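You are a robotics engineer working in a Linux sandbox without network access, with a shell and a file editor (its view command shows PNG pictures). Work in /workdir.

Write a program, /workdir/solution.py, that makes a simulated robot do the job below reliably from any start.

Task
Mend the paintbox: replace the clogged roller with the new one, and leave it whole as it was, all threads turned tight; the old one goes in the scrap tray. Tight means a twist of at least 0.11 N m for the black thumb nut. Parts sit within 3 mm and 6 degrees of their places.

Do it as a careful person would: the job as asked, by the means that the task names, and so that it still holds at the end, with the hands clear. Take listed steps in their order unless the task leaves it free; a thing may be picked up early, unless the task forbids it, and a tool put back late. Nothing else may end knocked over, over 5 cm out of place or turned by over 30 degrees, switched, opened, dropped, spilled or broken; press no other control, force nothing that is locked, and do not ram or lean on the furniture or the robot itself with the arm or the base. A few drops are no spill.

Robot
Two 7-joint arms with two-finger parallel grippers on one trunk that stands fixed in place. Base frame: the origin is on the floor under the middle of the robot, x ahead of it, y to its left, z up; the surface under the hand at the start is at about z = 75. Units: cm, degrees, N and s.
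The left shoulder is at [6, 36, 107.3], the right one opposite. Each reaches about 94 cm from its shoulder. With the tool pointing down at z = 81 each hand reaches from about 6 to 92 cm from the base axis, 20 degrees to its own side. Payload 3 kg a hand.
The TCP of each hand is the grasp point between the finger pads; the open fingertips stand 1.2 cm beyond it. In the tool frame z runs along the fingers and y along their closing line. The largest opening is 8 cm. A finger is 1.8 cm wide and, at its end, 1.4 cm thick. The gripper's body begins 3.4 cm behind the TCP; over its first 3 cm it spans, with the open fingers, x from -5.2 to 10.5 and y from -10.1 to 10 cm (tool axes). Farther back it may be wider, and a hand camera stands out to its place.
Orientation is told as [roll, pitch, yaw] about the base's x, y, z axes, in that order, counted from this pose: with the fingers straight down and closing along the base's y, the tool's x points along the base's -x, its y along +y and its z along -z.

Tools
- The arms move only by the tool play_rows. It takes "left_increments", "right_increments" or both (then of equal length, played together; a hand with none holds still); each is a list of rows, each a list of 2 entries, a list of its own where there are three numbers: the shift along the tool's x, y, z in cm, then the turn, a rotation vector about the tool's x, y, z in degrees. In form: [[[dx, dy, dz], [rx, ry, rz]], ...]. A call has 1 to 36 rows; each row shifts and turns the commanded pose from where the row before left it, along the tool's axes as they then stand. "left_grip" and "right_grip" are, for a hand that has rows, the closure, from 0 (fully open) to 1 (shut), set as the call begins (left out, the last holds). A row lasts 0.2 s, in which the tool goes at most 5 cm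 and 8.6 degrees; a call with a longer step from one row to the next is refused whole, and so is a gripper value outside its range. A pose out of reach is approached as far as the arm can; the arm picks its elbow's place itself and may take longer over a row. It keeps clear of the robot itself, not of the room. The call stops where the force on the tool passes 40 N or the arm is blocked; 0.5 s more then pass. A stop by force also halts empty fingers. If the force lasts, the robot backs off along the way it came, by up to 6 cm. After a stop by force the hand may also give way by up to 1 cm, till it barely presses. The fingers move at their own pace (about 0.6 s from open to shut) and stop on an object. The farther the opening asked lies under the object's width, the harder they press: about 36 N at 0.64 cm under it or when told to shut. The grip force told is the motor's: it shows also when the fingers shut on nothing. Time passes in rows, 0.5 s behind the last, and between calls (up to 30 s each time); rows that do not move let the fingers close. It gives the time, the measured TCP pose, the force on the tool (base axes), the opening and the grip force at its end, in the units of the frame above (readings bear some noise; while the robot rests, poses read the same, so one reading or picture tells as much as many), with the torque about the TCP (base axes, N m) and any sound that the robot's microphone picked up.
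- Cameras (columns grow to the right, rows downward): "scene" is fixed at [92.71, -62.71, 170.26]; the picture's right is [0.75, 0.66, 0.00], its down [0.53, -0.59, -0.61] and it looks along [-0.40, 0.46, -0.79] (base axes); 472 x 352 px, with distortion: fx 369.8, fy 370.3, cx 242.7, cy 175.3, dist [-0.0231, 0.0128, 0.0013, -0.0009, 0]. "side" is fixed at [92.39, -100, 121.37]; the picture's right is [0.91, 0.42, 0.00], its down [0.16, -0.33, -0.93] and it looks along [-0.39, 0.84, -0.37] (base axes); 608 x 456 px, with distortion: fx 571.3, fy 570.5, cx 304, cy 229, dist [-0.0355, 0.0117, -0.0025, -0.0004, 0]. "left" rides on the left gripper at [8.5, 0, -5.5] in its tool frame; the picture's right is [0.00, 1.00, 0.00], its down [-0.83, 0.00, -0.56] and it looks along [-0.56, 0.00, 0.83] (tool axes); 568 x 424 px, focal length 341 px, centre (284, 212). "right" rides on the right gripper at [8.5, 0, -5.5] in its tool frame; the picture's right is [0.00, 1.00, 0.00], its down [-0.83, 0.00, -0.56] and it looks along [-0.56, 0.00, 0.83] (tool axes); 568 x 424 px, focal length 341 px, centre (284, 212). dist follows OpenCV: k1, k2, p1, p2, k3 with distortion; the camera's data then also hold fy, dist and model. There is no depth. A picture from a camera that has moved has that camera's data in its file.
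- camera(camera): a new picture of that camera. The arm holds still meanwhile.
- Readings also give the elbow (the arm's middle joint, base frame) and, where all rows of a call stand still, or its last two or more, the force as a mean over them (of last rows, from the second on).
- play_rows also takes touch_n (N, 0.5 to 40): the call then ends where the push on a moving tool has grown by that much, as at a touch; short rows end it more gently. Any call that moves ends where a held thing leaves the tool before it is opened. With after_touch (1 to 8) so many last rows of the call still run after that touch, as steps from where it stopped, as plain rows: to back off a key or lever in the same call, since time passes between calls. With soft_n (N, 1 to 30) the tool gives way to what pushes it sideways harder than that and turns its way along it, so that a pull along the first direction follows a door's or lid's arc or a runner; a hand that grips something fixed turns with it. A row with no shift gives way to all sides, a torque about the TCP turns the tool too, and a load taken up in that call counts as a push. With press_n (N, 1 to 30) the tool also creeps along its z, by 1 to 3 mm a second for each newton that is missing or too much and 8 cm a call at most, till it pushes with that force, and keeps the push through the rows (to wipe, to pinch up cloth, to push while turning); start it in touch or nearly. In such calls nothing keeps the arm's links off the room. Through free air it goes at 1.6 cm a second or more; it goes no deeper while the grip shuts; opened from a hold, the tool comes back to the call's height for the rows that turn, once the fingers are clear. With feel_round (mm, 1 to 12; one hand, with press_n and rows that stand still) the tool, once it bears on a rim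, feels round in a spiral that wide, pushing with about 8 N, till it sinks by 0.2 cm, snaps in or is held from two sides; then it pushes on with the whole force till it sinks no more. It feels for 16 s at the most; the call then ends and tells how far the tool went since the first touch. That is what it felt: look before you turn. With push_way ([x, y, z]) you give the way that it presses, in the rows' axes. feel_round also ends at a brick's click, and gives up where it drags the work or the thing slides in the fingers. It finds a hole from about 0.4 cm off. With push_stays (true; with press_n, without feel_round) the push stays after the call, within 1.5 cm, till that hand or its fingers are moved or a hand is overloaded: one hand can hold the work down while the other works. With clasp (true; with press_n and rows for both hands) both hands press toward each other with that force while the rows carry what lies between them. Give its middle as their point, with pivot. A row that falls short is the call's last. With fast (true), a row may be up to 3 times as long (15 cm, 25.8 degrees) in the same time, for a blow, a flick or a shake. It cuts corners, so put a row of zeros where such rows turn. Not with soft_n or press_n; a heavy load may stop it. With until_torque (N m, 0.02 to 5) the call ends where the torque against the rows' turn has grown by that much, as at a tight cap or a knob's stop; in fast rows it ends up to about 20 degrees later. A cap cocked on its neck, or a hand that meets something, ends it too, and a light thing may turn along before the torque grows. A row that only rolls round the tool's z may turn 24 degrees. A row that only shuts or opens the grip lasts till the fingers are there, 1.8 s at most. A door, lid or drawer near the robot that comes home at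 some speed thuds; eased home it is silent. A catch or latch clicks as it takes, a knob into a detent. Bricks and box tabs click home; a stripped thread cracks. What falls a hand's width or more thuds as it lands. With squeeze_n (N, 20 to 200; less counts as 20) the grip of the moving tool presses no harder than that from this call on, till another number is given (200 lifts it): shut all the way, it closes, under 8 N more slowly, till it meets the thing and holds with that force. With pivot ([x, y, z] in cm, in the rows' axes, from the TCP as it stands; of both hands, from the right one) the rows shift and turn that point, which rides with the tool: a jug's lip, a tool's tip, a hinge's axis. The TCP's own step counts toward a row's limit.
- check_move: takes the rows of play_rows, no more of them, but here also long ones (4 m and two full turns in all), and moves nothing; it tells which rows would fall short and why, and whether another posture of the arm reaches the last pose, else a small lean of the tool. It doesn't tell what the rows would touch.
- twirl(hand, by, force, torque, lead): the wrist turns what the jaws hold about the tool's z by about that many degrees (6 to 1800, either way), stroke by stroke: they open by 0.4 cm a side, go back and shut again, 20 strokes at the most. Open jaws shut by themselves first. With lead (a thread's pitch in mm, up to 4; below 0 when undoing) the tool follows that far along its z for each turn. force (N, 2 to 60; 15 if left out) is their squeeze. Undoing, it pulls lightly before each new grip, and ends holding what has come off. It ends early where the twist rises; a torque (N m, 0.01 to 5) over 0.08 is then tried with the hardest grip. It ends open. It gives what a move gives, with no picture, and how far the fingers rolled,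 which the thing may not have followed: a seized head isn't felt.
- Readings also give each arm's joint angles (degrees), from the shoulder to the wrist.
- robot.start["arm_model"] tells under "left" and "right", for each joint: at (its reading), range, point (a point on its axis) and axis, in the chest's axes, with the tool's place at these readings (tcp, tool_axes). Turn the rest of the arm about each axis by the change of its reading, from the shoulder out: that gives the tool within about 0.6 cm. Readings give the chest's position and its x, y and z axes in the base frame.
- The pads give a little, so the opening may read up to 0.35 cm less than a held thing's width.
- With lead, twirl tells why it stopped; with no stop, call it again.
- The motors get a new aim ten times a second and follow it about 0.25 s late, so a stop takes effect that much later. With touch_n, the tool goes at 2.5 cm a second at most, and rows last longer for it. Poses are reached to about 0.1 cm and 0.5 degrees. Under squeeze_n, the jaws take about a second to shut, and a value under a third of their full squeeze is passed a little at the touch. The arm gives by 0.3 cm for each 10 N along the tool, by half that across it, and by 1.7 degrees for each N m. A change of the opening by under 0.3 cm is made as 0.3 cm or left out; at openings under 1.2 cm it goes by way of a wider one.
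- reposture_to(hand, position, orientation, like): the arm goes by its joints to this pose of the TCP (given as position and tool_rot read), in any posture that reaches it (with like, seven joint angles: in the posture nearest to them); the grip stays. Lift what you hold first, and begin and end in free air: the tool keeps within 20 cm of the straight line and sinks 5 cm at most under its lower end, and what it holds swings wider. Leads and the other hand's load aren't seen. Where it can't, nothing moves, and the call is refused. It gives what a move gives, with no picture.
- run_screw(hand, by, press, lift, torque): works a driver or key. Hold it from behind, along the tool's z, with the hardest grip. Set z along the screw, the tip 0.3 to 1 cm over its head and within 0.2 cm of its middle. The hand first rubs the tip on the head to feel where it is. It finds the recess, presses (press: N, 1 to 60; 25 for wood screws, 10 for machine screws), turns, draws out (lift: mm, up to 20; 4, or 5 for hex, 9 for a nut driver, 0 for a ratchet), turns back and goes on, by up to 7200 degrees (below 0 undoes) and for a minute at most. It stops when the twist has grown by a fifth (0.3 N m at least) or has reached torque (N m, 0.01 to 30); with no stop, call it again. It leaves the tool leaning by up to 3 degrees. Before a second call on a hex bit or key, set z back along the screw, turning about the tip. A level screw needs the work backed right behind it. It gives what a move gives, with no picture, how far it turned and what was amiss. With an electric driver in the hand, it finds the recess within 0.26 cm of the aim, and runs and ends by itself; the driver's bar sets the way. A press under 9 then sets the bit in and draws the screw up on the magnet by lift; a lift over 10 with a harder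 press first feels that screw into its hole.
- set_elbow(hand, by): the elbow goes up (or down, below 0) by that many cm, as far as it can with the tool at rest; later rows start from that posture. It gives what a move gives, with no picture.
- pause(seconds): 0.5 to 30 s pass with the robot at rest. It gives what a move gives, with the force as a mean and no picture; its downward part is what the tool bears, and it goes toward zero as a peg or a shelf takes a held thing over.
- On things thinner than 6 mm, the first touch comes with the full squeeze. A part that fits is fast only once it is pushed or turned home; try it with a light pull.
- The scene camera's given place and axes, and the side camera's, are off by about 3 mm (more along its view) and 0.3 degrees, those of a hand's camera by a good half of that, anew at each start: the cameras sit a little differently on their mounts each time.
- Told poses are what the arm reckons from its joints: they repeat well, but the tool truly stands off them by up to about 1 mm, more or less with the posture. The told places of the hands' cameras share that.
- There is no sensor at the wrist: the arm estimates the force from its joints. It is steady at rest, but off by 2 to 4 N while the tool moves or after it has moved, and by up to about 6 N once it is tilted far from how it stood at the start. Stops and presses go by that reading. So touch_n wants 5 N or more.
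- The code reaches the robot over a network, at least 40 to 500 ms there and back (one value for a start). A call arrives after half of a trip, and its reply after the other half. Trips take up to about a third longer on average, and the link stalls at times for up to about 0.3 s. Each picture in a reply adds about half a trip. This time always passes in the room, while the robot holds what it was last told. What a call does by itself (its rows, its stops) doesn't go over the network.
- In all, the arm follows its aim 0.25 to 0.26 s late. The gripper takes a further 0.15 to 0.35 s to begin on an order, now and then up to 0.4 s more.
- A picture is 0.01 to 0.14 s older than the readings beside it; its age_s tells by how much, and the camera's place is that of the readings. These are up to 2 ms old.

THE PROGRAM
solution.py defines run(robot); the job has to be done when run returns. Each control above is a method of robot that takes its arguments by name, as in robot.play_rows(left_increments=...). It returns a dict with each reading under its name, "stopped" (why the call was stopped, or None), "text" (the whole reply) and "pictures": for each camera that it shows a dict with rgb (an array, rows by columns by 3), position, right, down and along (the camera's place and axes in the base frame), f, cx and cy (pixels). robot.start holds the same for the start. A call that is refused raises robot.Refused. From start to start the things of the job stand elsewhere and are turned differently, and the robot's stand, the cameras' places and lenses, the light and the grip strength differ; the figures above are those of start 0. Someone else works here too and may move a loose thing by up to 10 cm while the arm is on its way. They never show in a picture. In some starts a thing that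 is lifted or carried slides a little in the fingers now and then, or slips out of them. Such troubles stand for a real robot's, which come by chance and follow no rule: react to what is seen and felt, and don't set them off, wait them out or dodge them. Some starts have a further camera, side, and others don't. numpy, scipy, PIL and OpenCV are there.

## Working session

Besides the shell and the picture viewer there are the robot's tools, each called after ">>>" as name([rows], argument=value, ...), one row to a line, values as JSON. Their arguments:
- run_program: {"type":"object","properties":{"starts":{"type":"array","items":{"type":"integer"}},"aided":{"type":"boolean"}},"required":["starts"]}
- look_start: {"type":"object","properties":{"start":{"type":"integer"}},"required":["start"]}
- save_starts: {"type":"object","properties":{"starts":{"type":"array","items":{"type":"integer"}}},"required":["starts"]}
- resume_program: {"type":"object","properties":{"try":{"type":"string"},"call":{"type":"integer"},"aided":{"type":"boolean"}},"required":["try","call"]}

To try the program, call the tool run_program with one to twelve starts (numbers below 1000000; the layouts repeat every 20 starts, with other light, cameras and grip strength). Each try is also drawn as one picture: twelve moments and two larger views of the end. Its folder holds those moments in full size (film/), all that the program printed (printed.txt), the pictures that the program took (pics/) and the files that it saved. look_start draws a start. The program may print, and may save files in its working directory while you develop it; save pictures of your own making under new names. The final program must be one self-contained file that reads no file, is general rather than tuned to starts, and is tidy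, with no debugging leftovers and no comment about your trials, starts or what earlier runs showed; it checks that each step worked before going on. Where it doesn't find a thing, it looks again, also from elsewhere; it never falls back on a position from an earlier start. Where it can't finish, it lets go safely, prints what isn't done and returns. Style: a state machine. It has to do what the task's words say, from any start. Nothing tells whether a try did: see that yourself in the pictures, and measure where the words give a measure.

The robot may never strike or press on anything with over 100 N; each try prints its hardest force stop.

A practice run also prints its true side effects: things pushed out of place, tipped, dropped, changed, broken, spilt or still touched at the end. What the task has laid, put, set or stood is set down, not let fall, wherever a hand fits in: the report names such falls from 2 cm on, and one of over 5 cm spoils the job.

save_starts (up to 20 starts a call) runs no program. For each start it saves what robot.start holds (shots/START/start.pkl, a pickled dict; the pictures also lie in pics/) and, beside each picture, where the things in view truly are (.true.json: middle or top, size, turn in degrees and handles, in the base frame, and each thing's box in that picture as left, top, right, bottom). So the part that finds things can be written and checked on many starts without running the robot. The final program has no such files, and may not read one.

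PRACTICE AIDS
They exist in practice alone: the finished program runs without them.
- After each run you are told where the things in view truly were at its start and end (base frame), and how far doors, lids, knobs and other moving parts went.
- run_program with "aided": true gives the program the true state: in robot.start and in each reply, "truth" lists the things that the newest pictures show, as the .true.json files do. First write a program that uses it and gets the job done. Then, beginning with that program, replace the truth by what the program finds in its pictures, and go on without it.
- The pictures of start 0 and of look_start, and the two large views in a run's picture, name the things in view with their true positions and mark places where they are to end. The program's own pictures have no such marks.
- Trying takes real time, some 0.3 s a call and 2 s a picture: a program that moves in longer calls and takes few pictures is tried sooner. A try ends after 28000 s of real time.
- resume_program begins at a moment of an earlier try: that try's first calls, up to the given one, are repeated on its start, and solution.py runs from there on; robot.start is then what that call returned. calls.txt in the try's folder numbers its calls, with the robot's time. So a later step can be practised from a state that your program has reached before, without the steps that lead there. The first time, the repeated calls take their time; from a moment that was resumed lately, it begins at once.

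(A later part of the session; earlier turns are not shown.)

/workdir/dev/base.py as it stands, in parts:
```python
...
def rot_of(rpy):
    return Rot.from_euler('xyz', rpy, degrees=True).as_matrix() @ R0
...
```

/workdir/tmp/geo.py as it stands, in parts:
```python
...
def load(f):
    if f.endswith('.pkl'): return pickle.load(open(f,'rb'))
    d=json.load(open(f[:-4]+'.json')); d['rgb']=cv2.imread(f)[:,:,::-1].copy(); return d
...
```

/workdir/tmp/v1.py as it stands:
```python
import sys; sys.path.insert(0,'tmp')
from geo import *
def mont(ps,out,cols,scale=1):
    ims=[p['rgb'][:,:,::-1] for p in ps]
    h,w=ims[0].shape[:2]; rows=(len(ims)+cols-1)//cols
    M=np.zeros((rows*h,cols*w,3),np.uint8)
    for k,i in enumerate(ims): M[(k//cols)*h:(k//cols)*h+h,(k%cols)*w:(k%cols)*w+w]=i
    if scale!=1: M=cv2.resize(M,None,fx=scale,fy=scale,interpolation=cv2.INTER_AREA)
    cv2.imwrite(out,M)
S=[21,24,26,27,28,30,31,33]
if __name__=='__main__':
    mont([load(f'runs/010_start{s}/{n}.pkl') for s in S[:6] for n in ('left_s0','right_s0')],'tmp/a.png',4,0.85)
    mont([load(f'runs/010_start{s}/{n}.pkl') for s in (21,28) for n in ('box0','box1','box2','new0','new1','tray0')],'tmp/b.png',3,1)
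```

View /workdir/tmp/a.png

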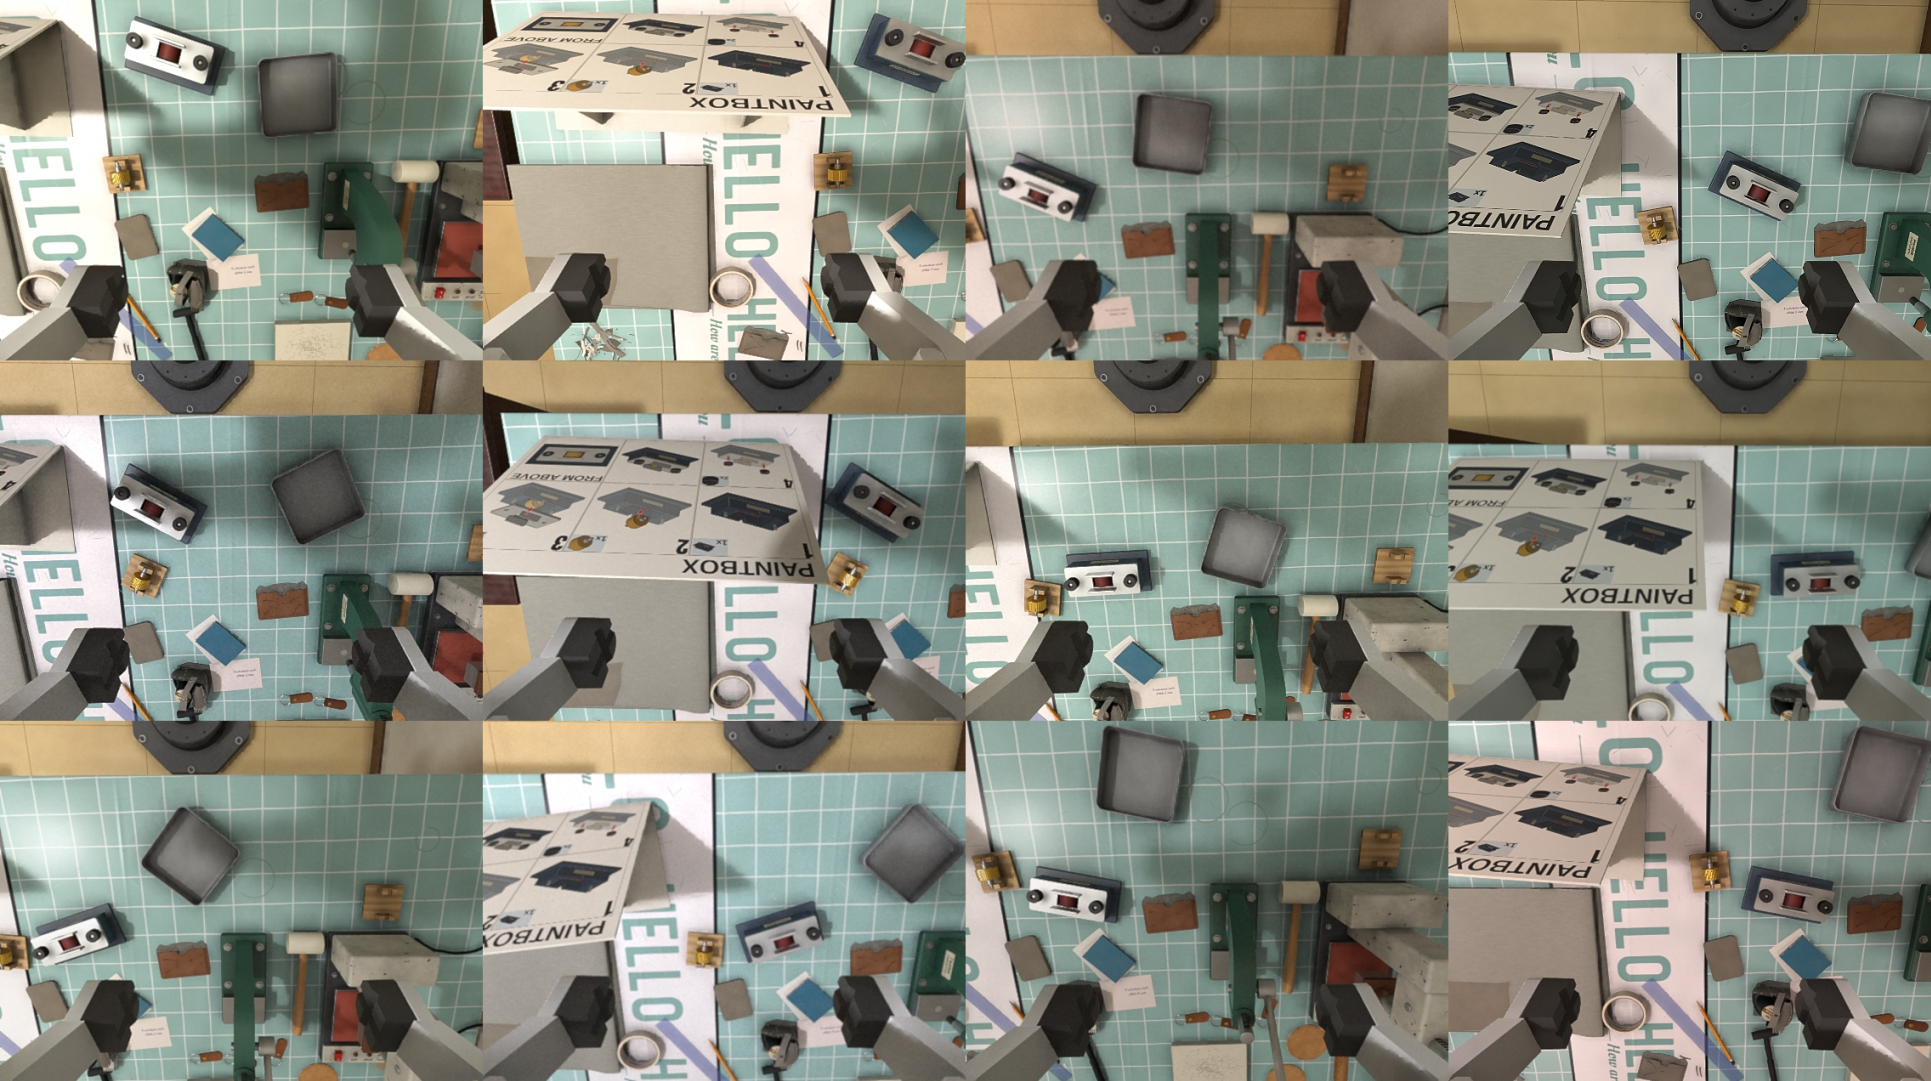

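View /workdir/tmp/b.png

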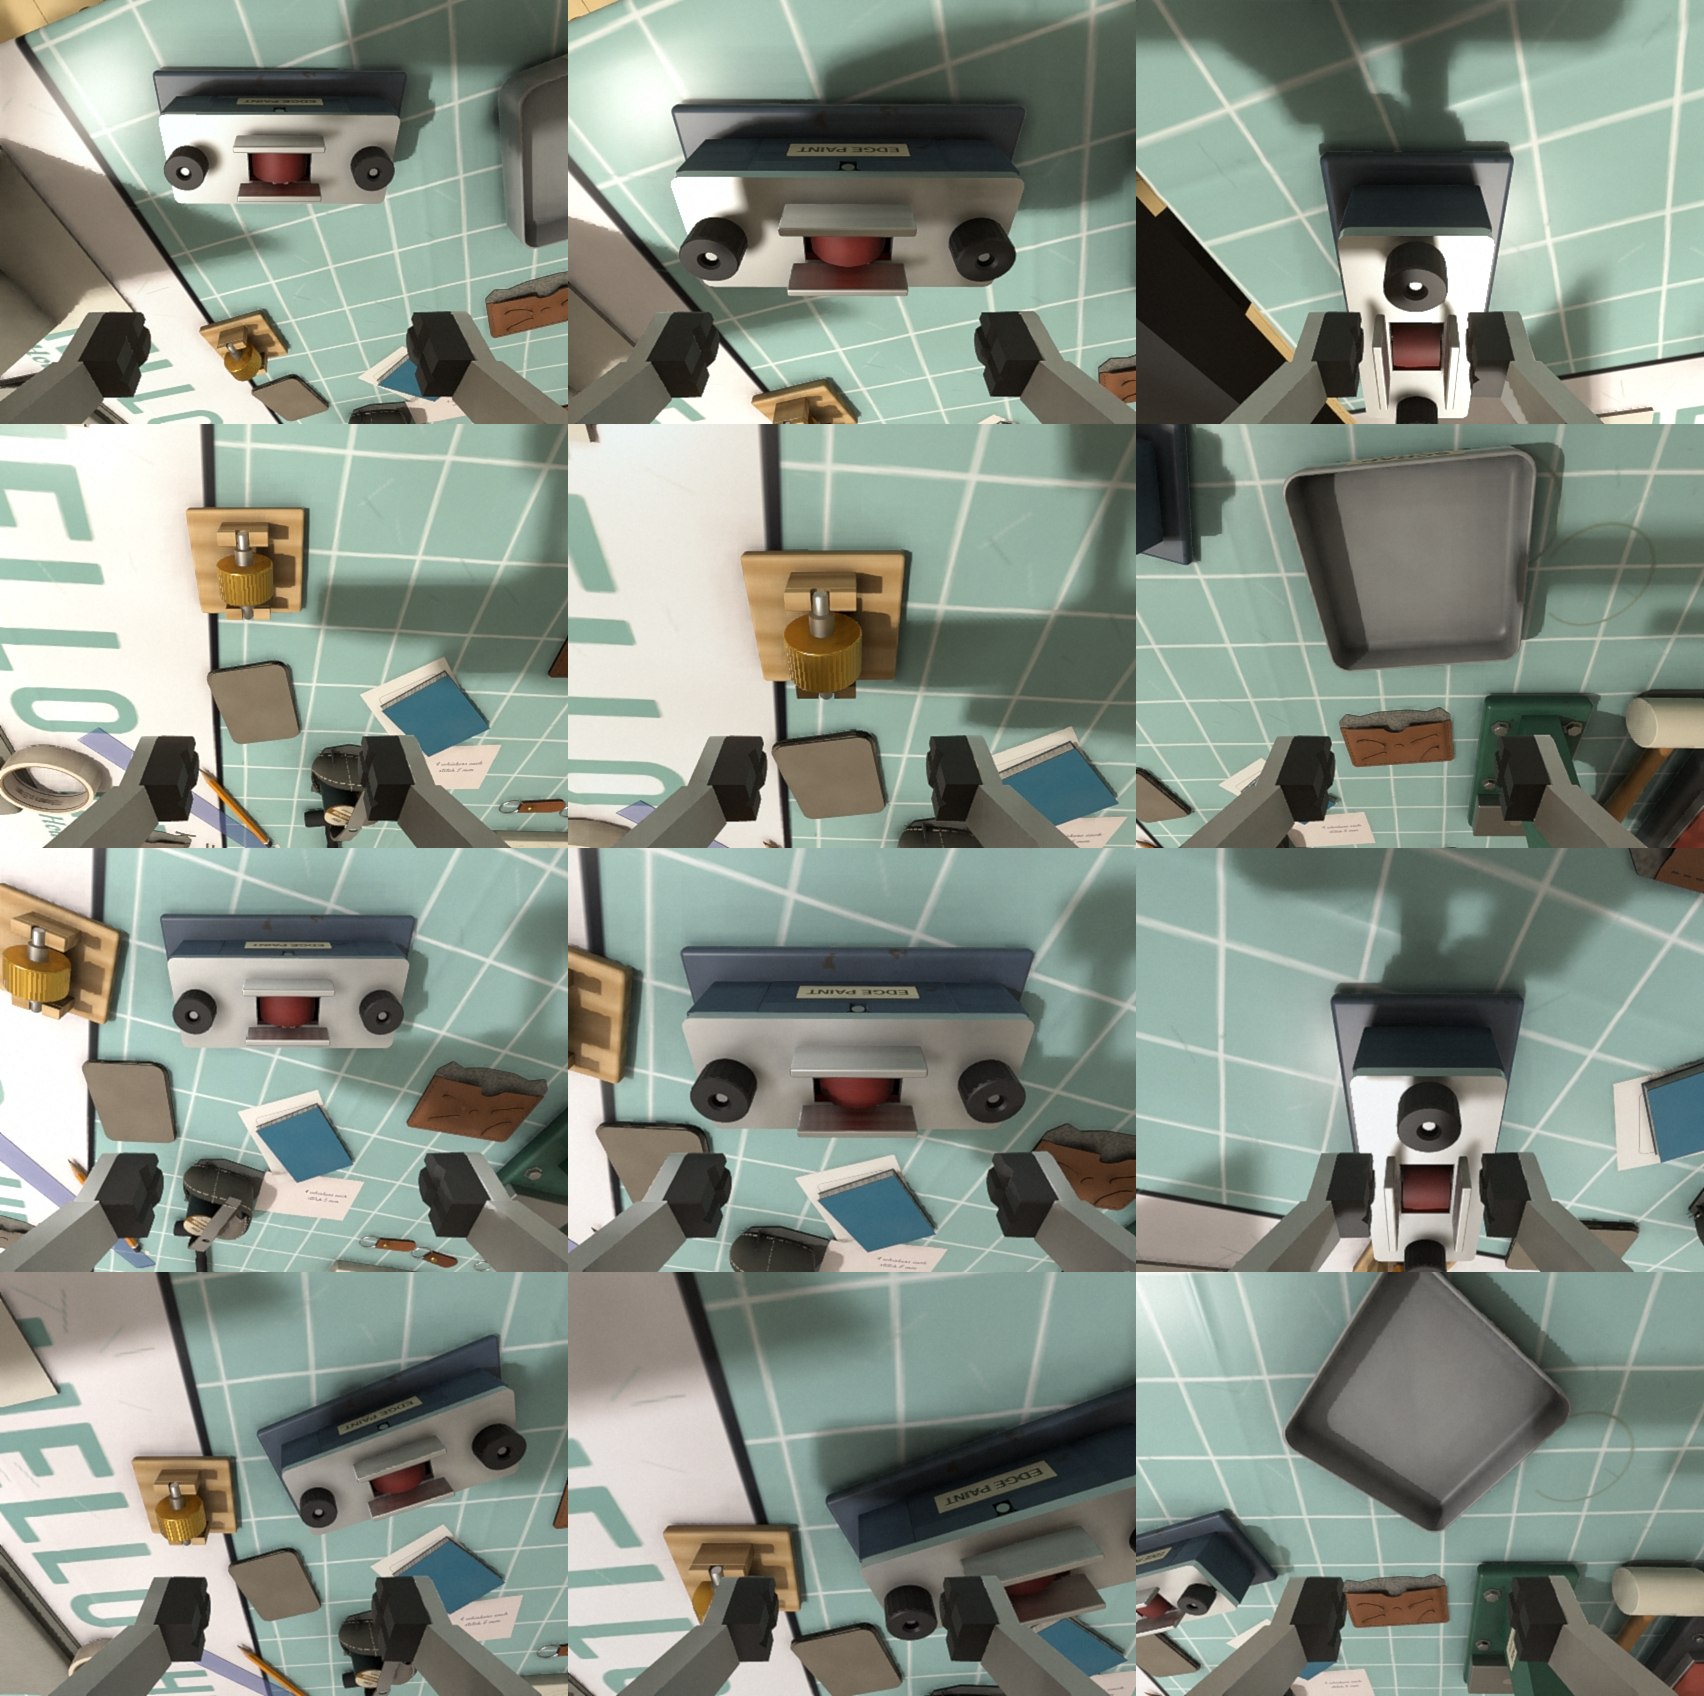

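```bash
cd /workdir && cat > tmp/k1.py <<'E'
import pickle, json, glob, numpy as np
J,am=pickle.load(open('runs/010_start31/joints.pkl','rb'))
print(json.dumps(am['right']))
for s in (31,28,21):
    J,am=pickle.load(open(f'runs/010_start{s}/joints.pkl','rb'))
    for j in J: print(j)
for s in range(20):
    T={}
    for f in glob.glob(f'shots/{s}/pics/*.true.json'):
        d=json.load(open(f)); d=d if isinstance(d,list) else d.get('things',d)
        for t in d: T[t['name']]=t
    st=pickle.load(open(f'shots/{s}/start.pkl','rb'))
    g=lambda n:(np.round((T[n].get('centre') or T[n].get('top'))[:2],0).tolist(), round(T[n]['yaw'])) if n in T else None
    b=np.array(T['paintbox']['centre'][:2]); a=np.radians(T['paintbox']['yaw']); u=np.array([np.cos(a),np.sin(a)])
    dn=max(np.linalg.norm(b+k*5.2*u-[6,36]) for k in(-1,1))
    print(s,'box',g('paintbox'),'new',g('new roller'),'tray',g('scrap tin'),'leaf',g('leaflet'),'dnut %.0f'%dn,'droll %.0f'%np.linalg.norm(np.array(T['new roller']['centre'][:2])-[6,36]) if 'new roller' in T else None, st['left_position'],st['right_position'])
E
python3 tmp/k1.py
```

```text
{"at": [0.24, -19.61, -0.14, 143.24, -0.01, 56.43, 0.06], "range": [[-164.0, 164.0], [-99.0, 99.0], [-164.0, 164.0], [6.0, 174.0], [-164.0, 164.0], [-33.0, 179.0], [-209.0, 119.0]], "point": [[6.0, -36.0, 0.0], [6.0, -36.0, 0.0], [-4.61, -36.04, 29.77], [3.16, -36.03, 32.54], [39.71, -35.96, 18.14], [39.71, -35.96, 18.14], [48.49, -35.93, 7.43]], "axis": [[0.0, 0.0, 1.0], [-0.0042, 1.0, 0.0], [-0.3357, -0.0014, 0.942], [-0.0018, 1.0, 0.0008], [0.8326, 0.002, -0.5538], [-0.0019, 1.0, 0.0007], [-0.0011, 0.0007, -1.0]], "slides": [false, false, false, false, false, false, false], "tcp": [48.48, -35.92, -2.57], "tool_axes": [[-1.0, -0.0008, 0.0011], [-0.0008, 1.0, 0.0007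], [-0.0011, 0.0007, -1.0]]}
('right', [50.02, -22.06, 120.01], [0.1, 20.0, 0.2], [5.9, -5.0, 8.7, 102.9, 5.8, 101.4, 14.5], [11.22, -34.2, 139.51])
('left', [49.97, 19.94, 119.99], [-0.1, 19.8, -0.2], [15.9, -4.1, 1.2, 102.0, 6.1, 101.1, 17.2], [11.68, 34.21, 139.41])
('right', [31.98, -48.06, 119.89], [0.5, -0.2, 0.0], [-4.4, -51.7, -13.4, 142.0, -10.0, 88.9, -12.6], [-13.91, -36.39, 133.2])
('left', [57.46, -17.82, 92.06], [0.0, 0.2, 17.1], [36.5, 45.5, 13.8, 73.9, -10.9, 62.0, 68.6], [27.42, 17.68, 123.7])
('left', [57.37, -17.79, 85.02], [-0.2, 0.2, 17.0], [37.1, 50.9, 12.7, 75.2, -11.7, 55.1, 69.0], [28.5, 16.69, 121.0])
('left', [55.91, -12.79, 83.43], [0.2, -0.1, -73.0], [21.8, 47.1, 27.4, 90.0, -26.6, 49.3, -13.8], [30.7, 22.01, 123.4])
('left', [65.23, -13.36, 90.98], [0.1, 0.1, -11.0], [30.3, 53.1, 15.7, 62.4, -13.8, 66.2, 34.6], [30.79, 18.9, 119.89])
('left', [64.78, -13.84, 84.13], [0.0, -0.1, -10.9], [31.3, 58.4, 14.6, 63.2, -14.5, 59.9, 35.6], [31.5, 18.09, 117.11])
('left', [58.9, 14.86, 90.96], [-0.2, -0.1, -0.3], [6.6, 16.9, 15.3, 122.9, -6.6, 40.8, 26.0], [22.4, 31.89, 135.2])
('right', [49.93, -22.08, 120.08], [-0.1, 19.8, -0.1], [7.6, -5.3, 7.2, 103.1, 5.6, 101.3, 14.9], [11.0, -34.3, 139.49])
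('left', [49.99, 20.02, 120.03], [-0.2, 20.0, -0.2], [23.4, -4.0, -6.0, 101.8, 5.8, 101.2, 17.5], [11.79, 34.39, 139.38])
('right', [32.06, -47.93, 120.01], [-0.2, 0.1, 0.1], [-3.1, -51.8, -13.7, 141.8, -11.0, 89.2, -11.6], [-13.91, -36.88, 133.19])
('left', [63.93, -11.5, 91.95], [0.2, -0.1, 19.0], [36.8, 45.8, 3.8, 72.4, -3.3, 62.1, 59.9], [28.39, 18.59, 123.4])
('left', [63.92, -11.48, 85.0], [0.1, -0.1, 19.0], [36.9, 51.2, 3.5, 73.5, -3.5, 55.4, 60.1], [29.5, 17.7, 120.7])
('left', [62.19, -6.58, 83.48], [0.0, 0.2, -71.1], [21.5, 46.3, 19.2, 87.9, -18.4, 49.1, -23.7], [31.3, 23.09, 123.5])
('left', [61.02, -17.86, 91.05], [0.0, -0.1, -5.0], [38.9, 51.9, 8.9, 63.4, -7.7, 65.2, 42.6], [28.51, 16.22, 120.41])
('left', [60.58, -18.3, 83.96], [0.0, -0.1, -5.0], [39.7, 57.5, 8.3, 63.9, -8.2, 59.0, 43.3], [29.09, 15.29, 117.39])
('left', [48.91, 10.8, 91.01], [-0.5, -0.2, 0.0], [23.4, 6.2, 6.9, 137.8, -0.7, 35.6, 30.9], [16.19, 30.5, 137.8])
('right', [49.99, -22.07, 119.95], [0.0, 20.0, 0.0], [37.1, -5.4, -20.9, 103.0, 3.7, 101.1, 16.7], [11.49, -35.5, 139.51])
('left', [49.94, 20.1, 120.04], [-0.2, 19.9, -0.1], [7.2, -4.3, 9.5, 102.0, 6.5, 101.3, 16.6], [11.49, 33.91, 139.4])
('right', [31.95, -47.96, 119.9], [0.2, 0.1, 0.2], [23.7, -60.5, -28.8, 140.5, -24.7, 96.1, 5.6], [-14.3, -49.29, 129.19])
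('left', [35.48, 9.13, 92.0], [-0.2, 0.0, -17.7], [19.2, -10.8, 24.3, 155.7, 8.1, 34.4, 18.7], [6.3, 32.29, 139.71])
('left', [35.47, 9.02, 85.0], [-0.1, 0.1, -17.8], [16.8, 2.8, 24.9, 156.3, -2.8, 21.2, 26.6], [13.59, 30.11, 138.49])
('left', [37.05, 13.99, 83.46], [-0.2, 0.2, -108.0], [7.6, 3.7, 26.4, 159.3, -5.7, 17.7, -68.6], [14.81, 31.1, 138.4])
('left', [55.74, 0.51, 90.91], [0.4, 0.2, 5.1], [8.1, 25.5, 29.0, 112.7, -17.0, 46.3, 51.8], [25.3, 29.21, 132.7])
('left', [55.67, -0.47, 83.97], [0.2, 0.0, 5.1], [10.6, 34.0, 26.6, 111.6, -23.2, 39.9, 56.5], [28.71, 28.0, 129.4])
('left', [41.89, 29.88, 90.91], [-0.1, 0.1, 0.0], [-9.5, -14.7, 21.3, 162.0, 10.1, 32.2, 2.5], [5.89, 32.98, 139.8])
0 box ([49.0, 2.0], 44) new ([56.0, -17.0], 81) tray ([40.0, 23.0], -59) leaf None dnut 55 droll 73 [59.93, 34.19, 103.63] [47.63, -19.55, 105.1]
1 box ([36.0, 9.0], 72) new ([56.0, -2.0], 95) tray ([42.0, 30.0], -85) leaf None dnut 42 droll 62 [53.54, 43.32, 105.24] [63.1, -13.6, 106.55]
2 box ([47.0, 4.0], 101) new ([53.0, -12.0], 90) tray ([35.0, 23.0], -102) leaf ([41.0, -41.0], -86) dnut 56 droll 67 [53.88, 32.89, 108.92] [49.95, -18.51, 101.08]
3 box ([45.0, -5.0], 78) new ([57.0, -16.0], 69) tray ([45.0, 14.0], -76) leaf ([40.0, -51.0], -88) dnut 60 droll 72 [65.54, 13.98, 105.92] [47.25, -29.76, 104.64]
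4 box ([59.0, -10.0], 66) new ([67.0, -28.0], 101) tray ([48.0, 14.0], -98) leaf ([50.0, -56.0], -93) dnut 71 droll 88 [51.24, 15.45, 102.05] [53.63, -41.2, 109.89]
5 box ([53.0, 2.0], 95) new ([64.0, -11.0], 102) tray ([50.0, 24.0], -70) leaf None dnut 62 droll 75 [59.88, 24.36, 100.74] [47.15, -21.72, 105.03]
6 box ([50.0, 5.0], 61) new ([64.0, 1.0], 65) tray ([49.0, 33.0], -64) leaf None dnut 55 droll 68 [56.1, 36.43, 102.42] [65.29, -13.19, 109.85]
7 box ([64.0, 2.0], 93) new ([69.0, -12.0], 80) tray ([58.0, 27.0], -107) leaf ([52.0, -41.0], -90) dnut 70 droll 79 [56.75, 34.1, 103.96] [59.21, -22.98, 104.76]
8 box ([64.0, -12.0], 109) new ([67.0, -26.0], 85) tray ([49.0, 11.0], -129) leaf ([52.0, -54.0], -83) dnut 79 droll 87 [62.38, 15.22, 106.59] [39.82, -27.8, 100.54]
9 box ([53.0, 13.0], 86) new ([59.0, -1.0], 76) tray ([44.0, 32.0], -83) leaf None dnut 54 droll 65 [49.72, 35.82, 109.39] [67.33, -12.75, 106.65]
10 box ([56.0, -4.0], 79) new ([51.0, -18.0], 98) tray ([36.0, 9.0], -101) leaf ([42.0, -51.0], -94) dnut 67 droll 71 [65.7, 19.41, 101.96] [58.96, -36.98, 102.39]
11 box ([57.0, -18.0], 107) new ([71.0, -20.0], 79) tray ([59.0, 15.0], -83) leaf ([56.0, -56.0], -94) dnut 79 droll 86 [60.4, 15.02, 101.96] [50.99, -45.39, 103.51]
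12 box ([39.0, 7.0], 116) new ([54.0, -4.0], 99) tray ([40.0, 29.0], -116) leaf None dnut 49 droll 63 [48.87, 34.15, 105.04] [60.5, -10.6, 110.08]
13 box ([52.0, -7.0], 134) new ([61.0, -21.0], 95) tray ([49.0, 12.0], -76) leaf ([45.0, -48.0], -92) dnut 68 droll 79 [59.8, 19.47, 103.37] [56.57, -39.69, 106.02]
14 box ([54.0, 3.0], 57) new ([62.0, -13.0], 112) tray ([47.0, 30.0], -92) leaf ([45.0, -39.0], -90) dnut 59 droll 75 [55.46, 31.61, 109.55] [54.32, -23.37, 108.1]
15 box ([49.0, 7.0], 47) new ([52.0, -11.0], 52) tray ([41.0, 28.0], -62) leaf ([44.0, -42.0], -90) dnut 53 droll 66 [43.38, 30.75, 108.19] [45.89, -15.73, 100.25]
16 box ([40.0, -6.0], 131) new ([58.0, -22.0], 82) tray ([45.0, 11.0], -89) leaf None dnut 60 droll 78 [51.68, 18.59, 100.38] [46.35, -30.05, 109.0]
17 box ([44.0, -2.0], 104) new ([58.0, -18.0], 81) tray ([44.0, 20.0], -77) leaf None dnut 58 droll 74 [59.87, 22.09, 103.46] [60.78, -28.98, 99.9]
18 box ([55.0, 5.0], 54) new ([60.0, -10.0], 75) tray ([40.0, 24.0], -81) leaf ([44.0, -40.0], -84) dnut 59 droll 71 [52.91, 30.19, 109.02] [55.24, -20.98, 107.93]
19 box ([51.0, -4.0], 113) new ([54.0, -19.0], 68) tray ([41.0, 18.0], -76) leaf None dnut 65 droll 73 [57.8, 16.33, 102.15] [41.27, -25.49, 101.56]
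```

```bash
cd /workdir && ls shots/11/pics shots/8/pics runs/010_start31/film | head -50; cat > tmp/v2.py <<'E'
import sys; sys.path.insert(0,'tmp')
from geo import *
import glob
fs=sorted(glob.glob('shots/*/pics/*side.png'))
print(fs)
ims=[cv2.resize(cv2.imread(f),None,fx=1.5,fy=1.5,interpolation=cv2.INTER_CUBIC) for f in fs[:4]]
cv2.imwrite('tmp/a.png',np.vstack([np.hstack(ims[:2]),np.hstack(ims[2:4])]))
E
python3 tmp/v2.py
```

```text
runs/010_start31/film:
00_0s.png
01_6s.png
02_6s.png
03_11s.png
04_11s.png
05_18s.png
06_18s.png
07_25s.png
08_25s.png
09_32s.png
10_32s.png
11_32s.png

shots/11/pics:
000_left.json
000_left.png
000_left.true.json
000_right.json
000_right.png
000_right.true.json
000_scene.json
000_scene.png
000_scene.true.json
000_side.json
000_side.png
000_side.true.json

shots/8/pics:
000_left.json
000_left.png
000_left.true.json
000_right.json
000_right.png
000_right.true.json
000_scene.json
000_scene.png
000_scene.true.json
000_side.json
000_side.png
000_side.true.json
['shots/0/pics/000_side.png', 'shots/1/pics/000_side.png', 'shots/10/pics/000_side.png', 'shots/11/pics/000_side.png', 'shots/12/pics/000_side.png', 'shots/13/pics/000_side.png', 'shots/14/pics/000_side.png', 'shots/15/pics/000_side.png', 'shots/16/pics/000_side.png', 'shots/17/pics/000_side.png', 'shots/18/pics/000_side.png', 'shots/19/pics/000_side.png', 'shots/2/pics/000_side.png', 'shots/3/pics/000_side.png', 'shots/4/pics/000_side.png', 'shots/5/pics/000_side.png', 'shots/6/pics/000_side.png', 'shots/7/pics/000_side.png', 'shots/8/pics/000_side.png', 'shots/9/pics/000_side.png']
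```

View /workdir/tmp/a.png

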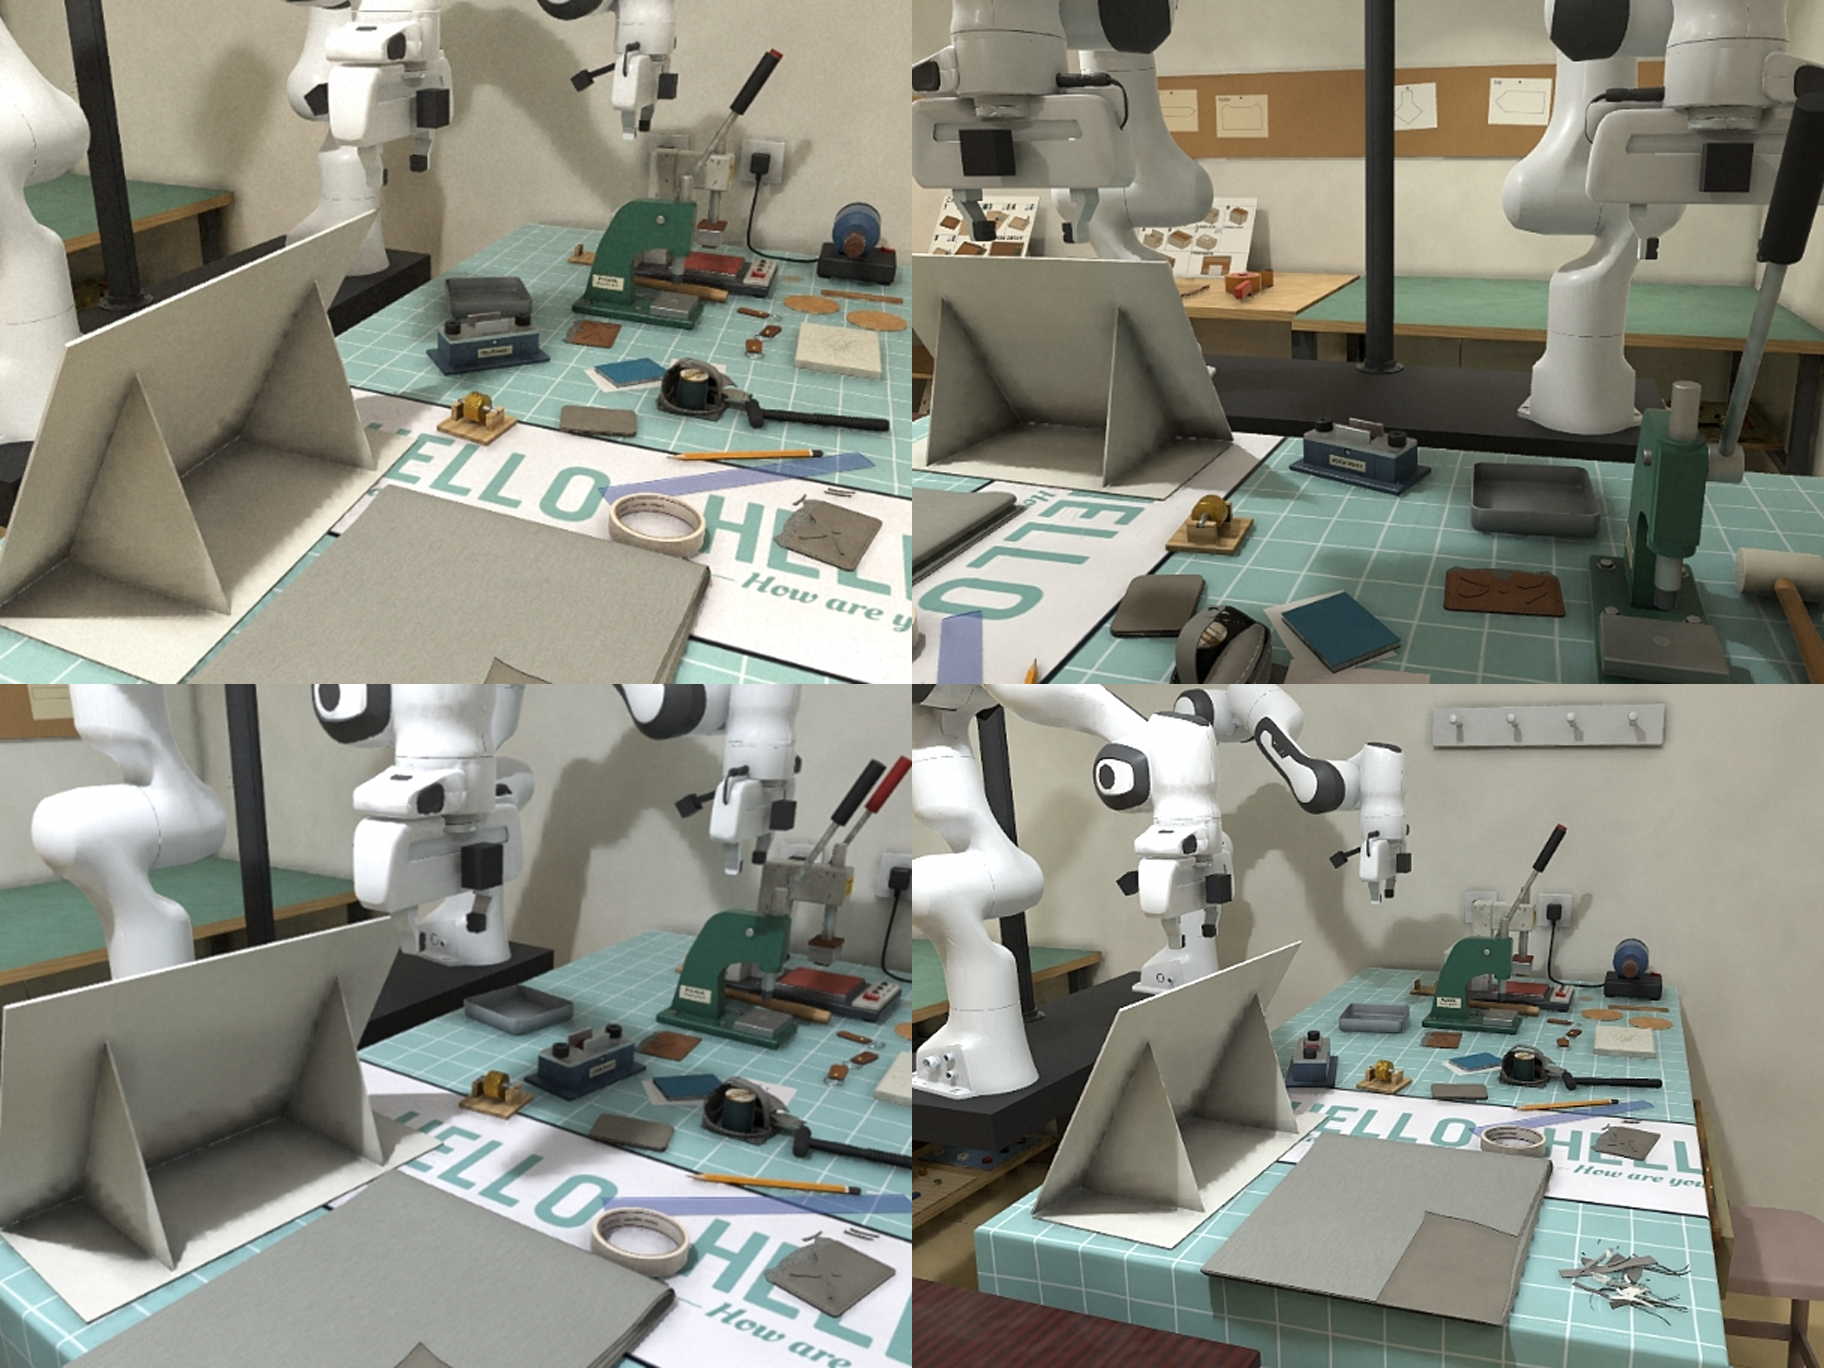

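```bash
cd /workdir && cat > tmp/v3.py <<'E'
import sys; sys.path.insert(0,'tmp')
from v1 import *
mont([load(f'runs/{n}.pkl') for n in ('009_start0/nb1','009_start0/nb-1','008_start0/nut_table1','009_start0/c0','009_start0/r7','009_start0/r8','008_start0/open0','008_start0/cover4','009_start0/r4')],'tmp/a.png',3,1.1)
p=load('runs/009_start0/nb1.pkl'); print({k:v for k,v in p.items() if k not in('rgb','truth','read')})
E
python3 tmp/v3.py
```

```text
{'position': array([46.58,  0.39, 88.15]), 'right': array([-0.7   ,  0.7142, -0.0025]), 'down': array([0.5906, 0.5808, 0.5602]), 'along': array([ 0.4015,  0.3906, -0.8284]), 'f': 340.7, 'cx': 284.0, 'cy': 212.0, 'age_s': 0.024}
```

View /workdir/tmp/a.png

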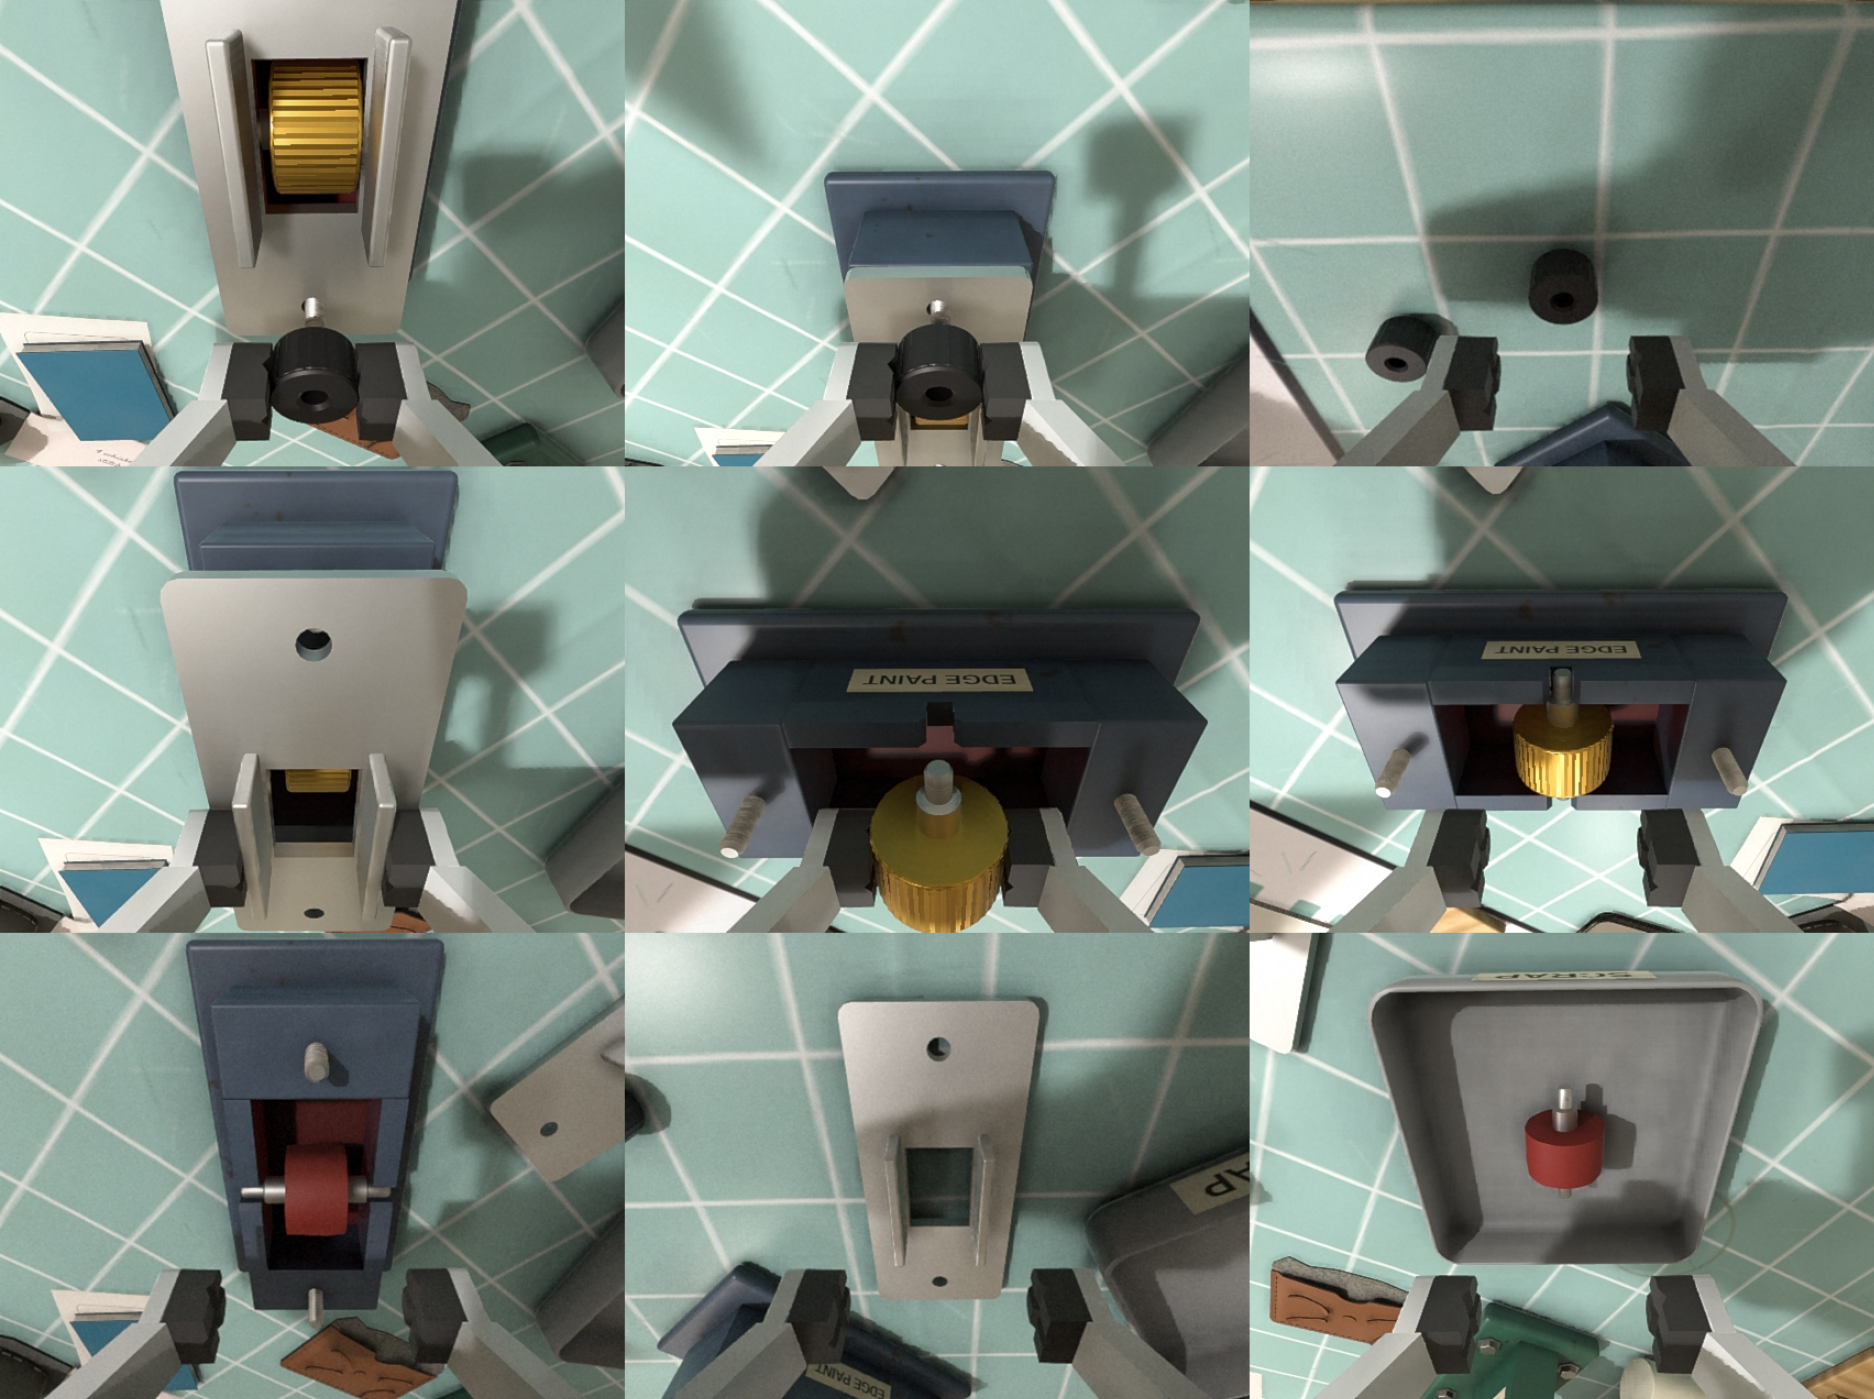

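```bash
cd /workdir && cat > tmp/k2.py <<'E'
import pickle, json, glob, numpy as np, sys
sys.path.insert(0,'dev')
from base import rot_of
for s in (0,3,7,12,18):
    st=pickle.load(open(f'shots/{s}/start.pkl','rb'))
    for h in ('left','right'):
        p=st['pictures'][h]; R=rot_of(st[h+'_tool_rot'])
        print(s,h,(R.T@(p['position']-np.array(st[h+'_position']))).round(3),(R.T@p['along']).round(4),(R.T@p['right']).round(4),p['f'],p['cx'],p['cy'],p['rgb'].shape, [k for k in p if k not in ('rgb','position','right','down','along','f','cx','cy')])
print(st.keys())
p=pickle.load(open('runs/010_start31/right_s0.pkl','rb'))
for t in p['truth']: print(t)
E
python3 tmp/k2.py
```

```text
0 left [ 8.48  0.12 -5.49] [-5.629e-01  1.000e-04  8.265e-01] [0.0026 1.     0.0017] 340.7 284.0 212.0 (424, 568, 3) ['age_s']
0 right [ 8.54  0.05 -5.56] [-0.5623 -0.0011  0.8269] [0.0015 1.     0.0024] 340.7 284.0 212.0 (424, 568, 3) ['age_s']
3 left [ 8.59   0.165 -5.51 ] [-0.5621 -0.0009  0.8272] [3.0e-04 1.0e+00 1.3e-03] 340.7 284.0 212.0 (424, 568, 3) ['age_s']
3 right [ 8.57   0.04  -5.565] [-5.623e-01 -6.000e-04  8.269e-01] [0.0011 1.     0.0014] 340.7 284.0 212.0 (424, 568, 3) ['age_s']
7 left [ 8.421  0.099 -5.534] [-0.5614 -0.0013  0.8276] [-1.e-03  1.e+00  9.e-04] 340.7 284.0 212.0 (424, 568, 3) ['age_s']
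7 right [ 8.52   0.055 -5.54 ] [-0.5612 -0.0013  0.8276] [4.0e-04 1.0e+00 1.8e-03] 340.7 284.0 212.0 (424, 568, 3) ['age_s']
12 left [ 8.56 -0.1  -5.5 ] [-5.630e-01  7.000e-04  8.265e-01] [2.1e-03 1.0e+00 6.0e-04] 340.7 284.0 212.0 (424, 568, 3) ['age_s']
12 right [ 8.46 -0.05 -5.53] [-5.636e-01  2.000e-04  8.261e-01] [1.5e-03 1.0e+00 8.0e-04] 340.7 284.0 212.0 (424, 568, 3) ['age_s']
18 left [ 8.47   0.155 -5.52 ] [-0.5632 -0.0018  0.8263] [-7.0e-04  1.0e+00  1.6e-03] 340.7 284.0 212.0 (424, 568, 3) ['age_s']
18 right [ 8.58  0.08 -5.57] [-0.5637 -0.0011  0.826 ] [8.0e-04 1.0e+00 1.9e-03] 340.7 284.0 212.0 (424, 568, 3) ['age_s']
dict_keys(['stopped', 'text', 'time', 'left_position', 'left_tool_rot', 'left_force', 'left_ft_torque', 'left_opening', 'left_grasp_force', 'left_joint angles', 'left_elbow', 'right_position', 'right_tool_rot', 'right_force', 'right_ft_torque', 'right_opening', 'right_grasp_force', 'right_joint angles', 'right_elbow', 'chest position', 'chest axes', 'pictures', 'arm_model'])
{'name': 'paintbox', 'centre': [57.4, -17.8, 77.8], 'size': [15.6, 8.4, 5.6], 'yaw': 107.0, 'tilt': 0, 'foot_top_z': [75.0, 80.6]}
{'name': 'new roller', 'centre': [71.1, -20.3, 77.7], 'size': [3.2, 5.4, 3.2], 'yaw': 79.0, 'tilt': 0, 'foot_top_z': [76.1, 79.3]}
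{'name': 'roller cover', 'centre': [57.4, -17.8, 80.0], 'size': [13.0, 5.6, 2.1], 'yaw': 107.0, 'tilt': 0, 'foot_top_z': [79.0, 81.1]}
{'name': 'black thumb nut', 'centre': [58.9, -22.8, 80.2], 'size': [2.2, 2.2, 1.4], 'yaw': 107.0, 'tilt': 0, 'foot_top_z': [79.5, 80.9]}
{'name': 'black thumb nut', 'centre': [55.9, -12.8, 80.2], 'size': [2.2, 2.2, 1.4], 'yaw': 107.0, 'tilt': 0, 'foot_top_z': [79.5, 80.9]}
{'name': 'clogged roller', 'centre': [57.4, -17.8, 78.4], 'size': [3.2, 5.4, 3.2], 'yaw': 107.0, 'tilt': 0, 'foot_top_z': [76.8, 80.0]}
{'name': 'scrap tin', 'top': [58.9, 14.8, 75.4], 'size': [12.4, 12.4], 'yaw': -83.0}
{'name': 'rivet press lever', 'centre': [87.8, 23.4, 103.9], 'handles': [[91.6, 23.4, 110.9]], 'moves': 'turns', 'axis': [0.0, 1.0, 0.0], 'pivot': [81.0, 23.4, 91.0], 'now': -0.0, 'shut_open': [0.0, 55.0]}
{'name': 'rivet press ram', 'centre': [84.0, 20.0, 89.5], 'moves': 'slides', 'axis': [0.0, 0.0, -1.0], 'now': -0.0, 'shut_open': [0.0, 2.6]}
{'name': 'scrap tray', 'centre': [58.9, 14.8, 76.4], 'size': [13.0, 13.0, 2.8], 'yaw': -83.0, 'tilt': 0, 'foot_top_z': [75.0, 77.8]}
```

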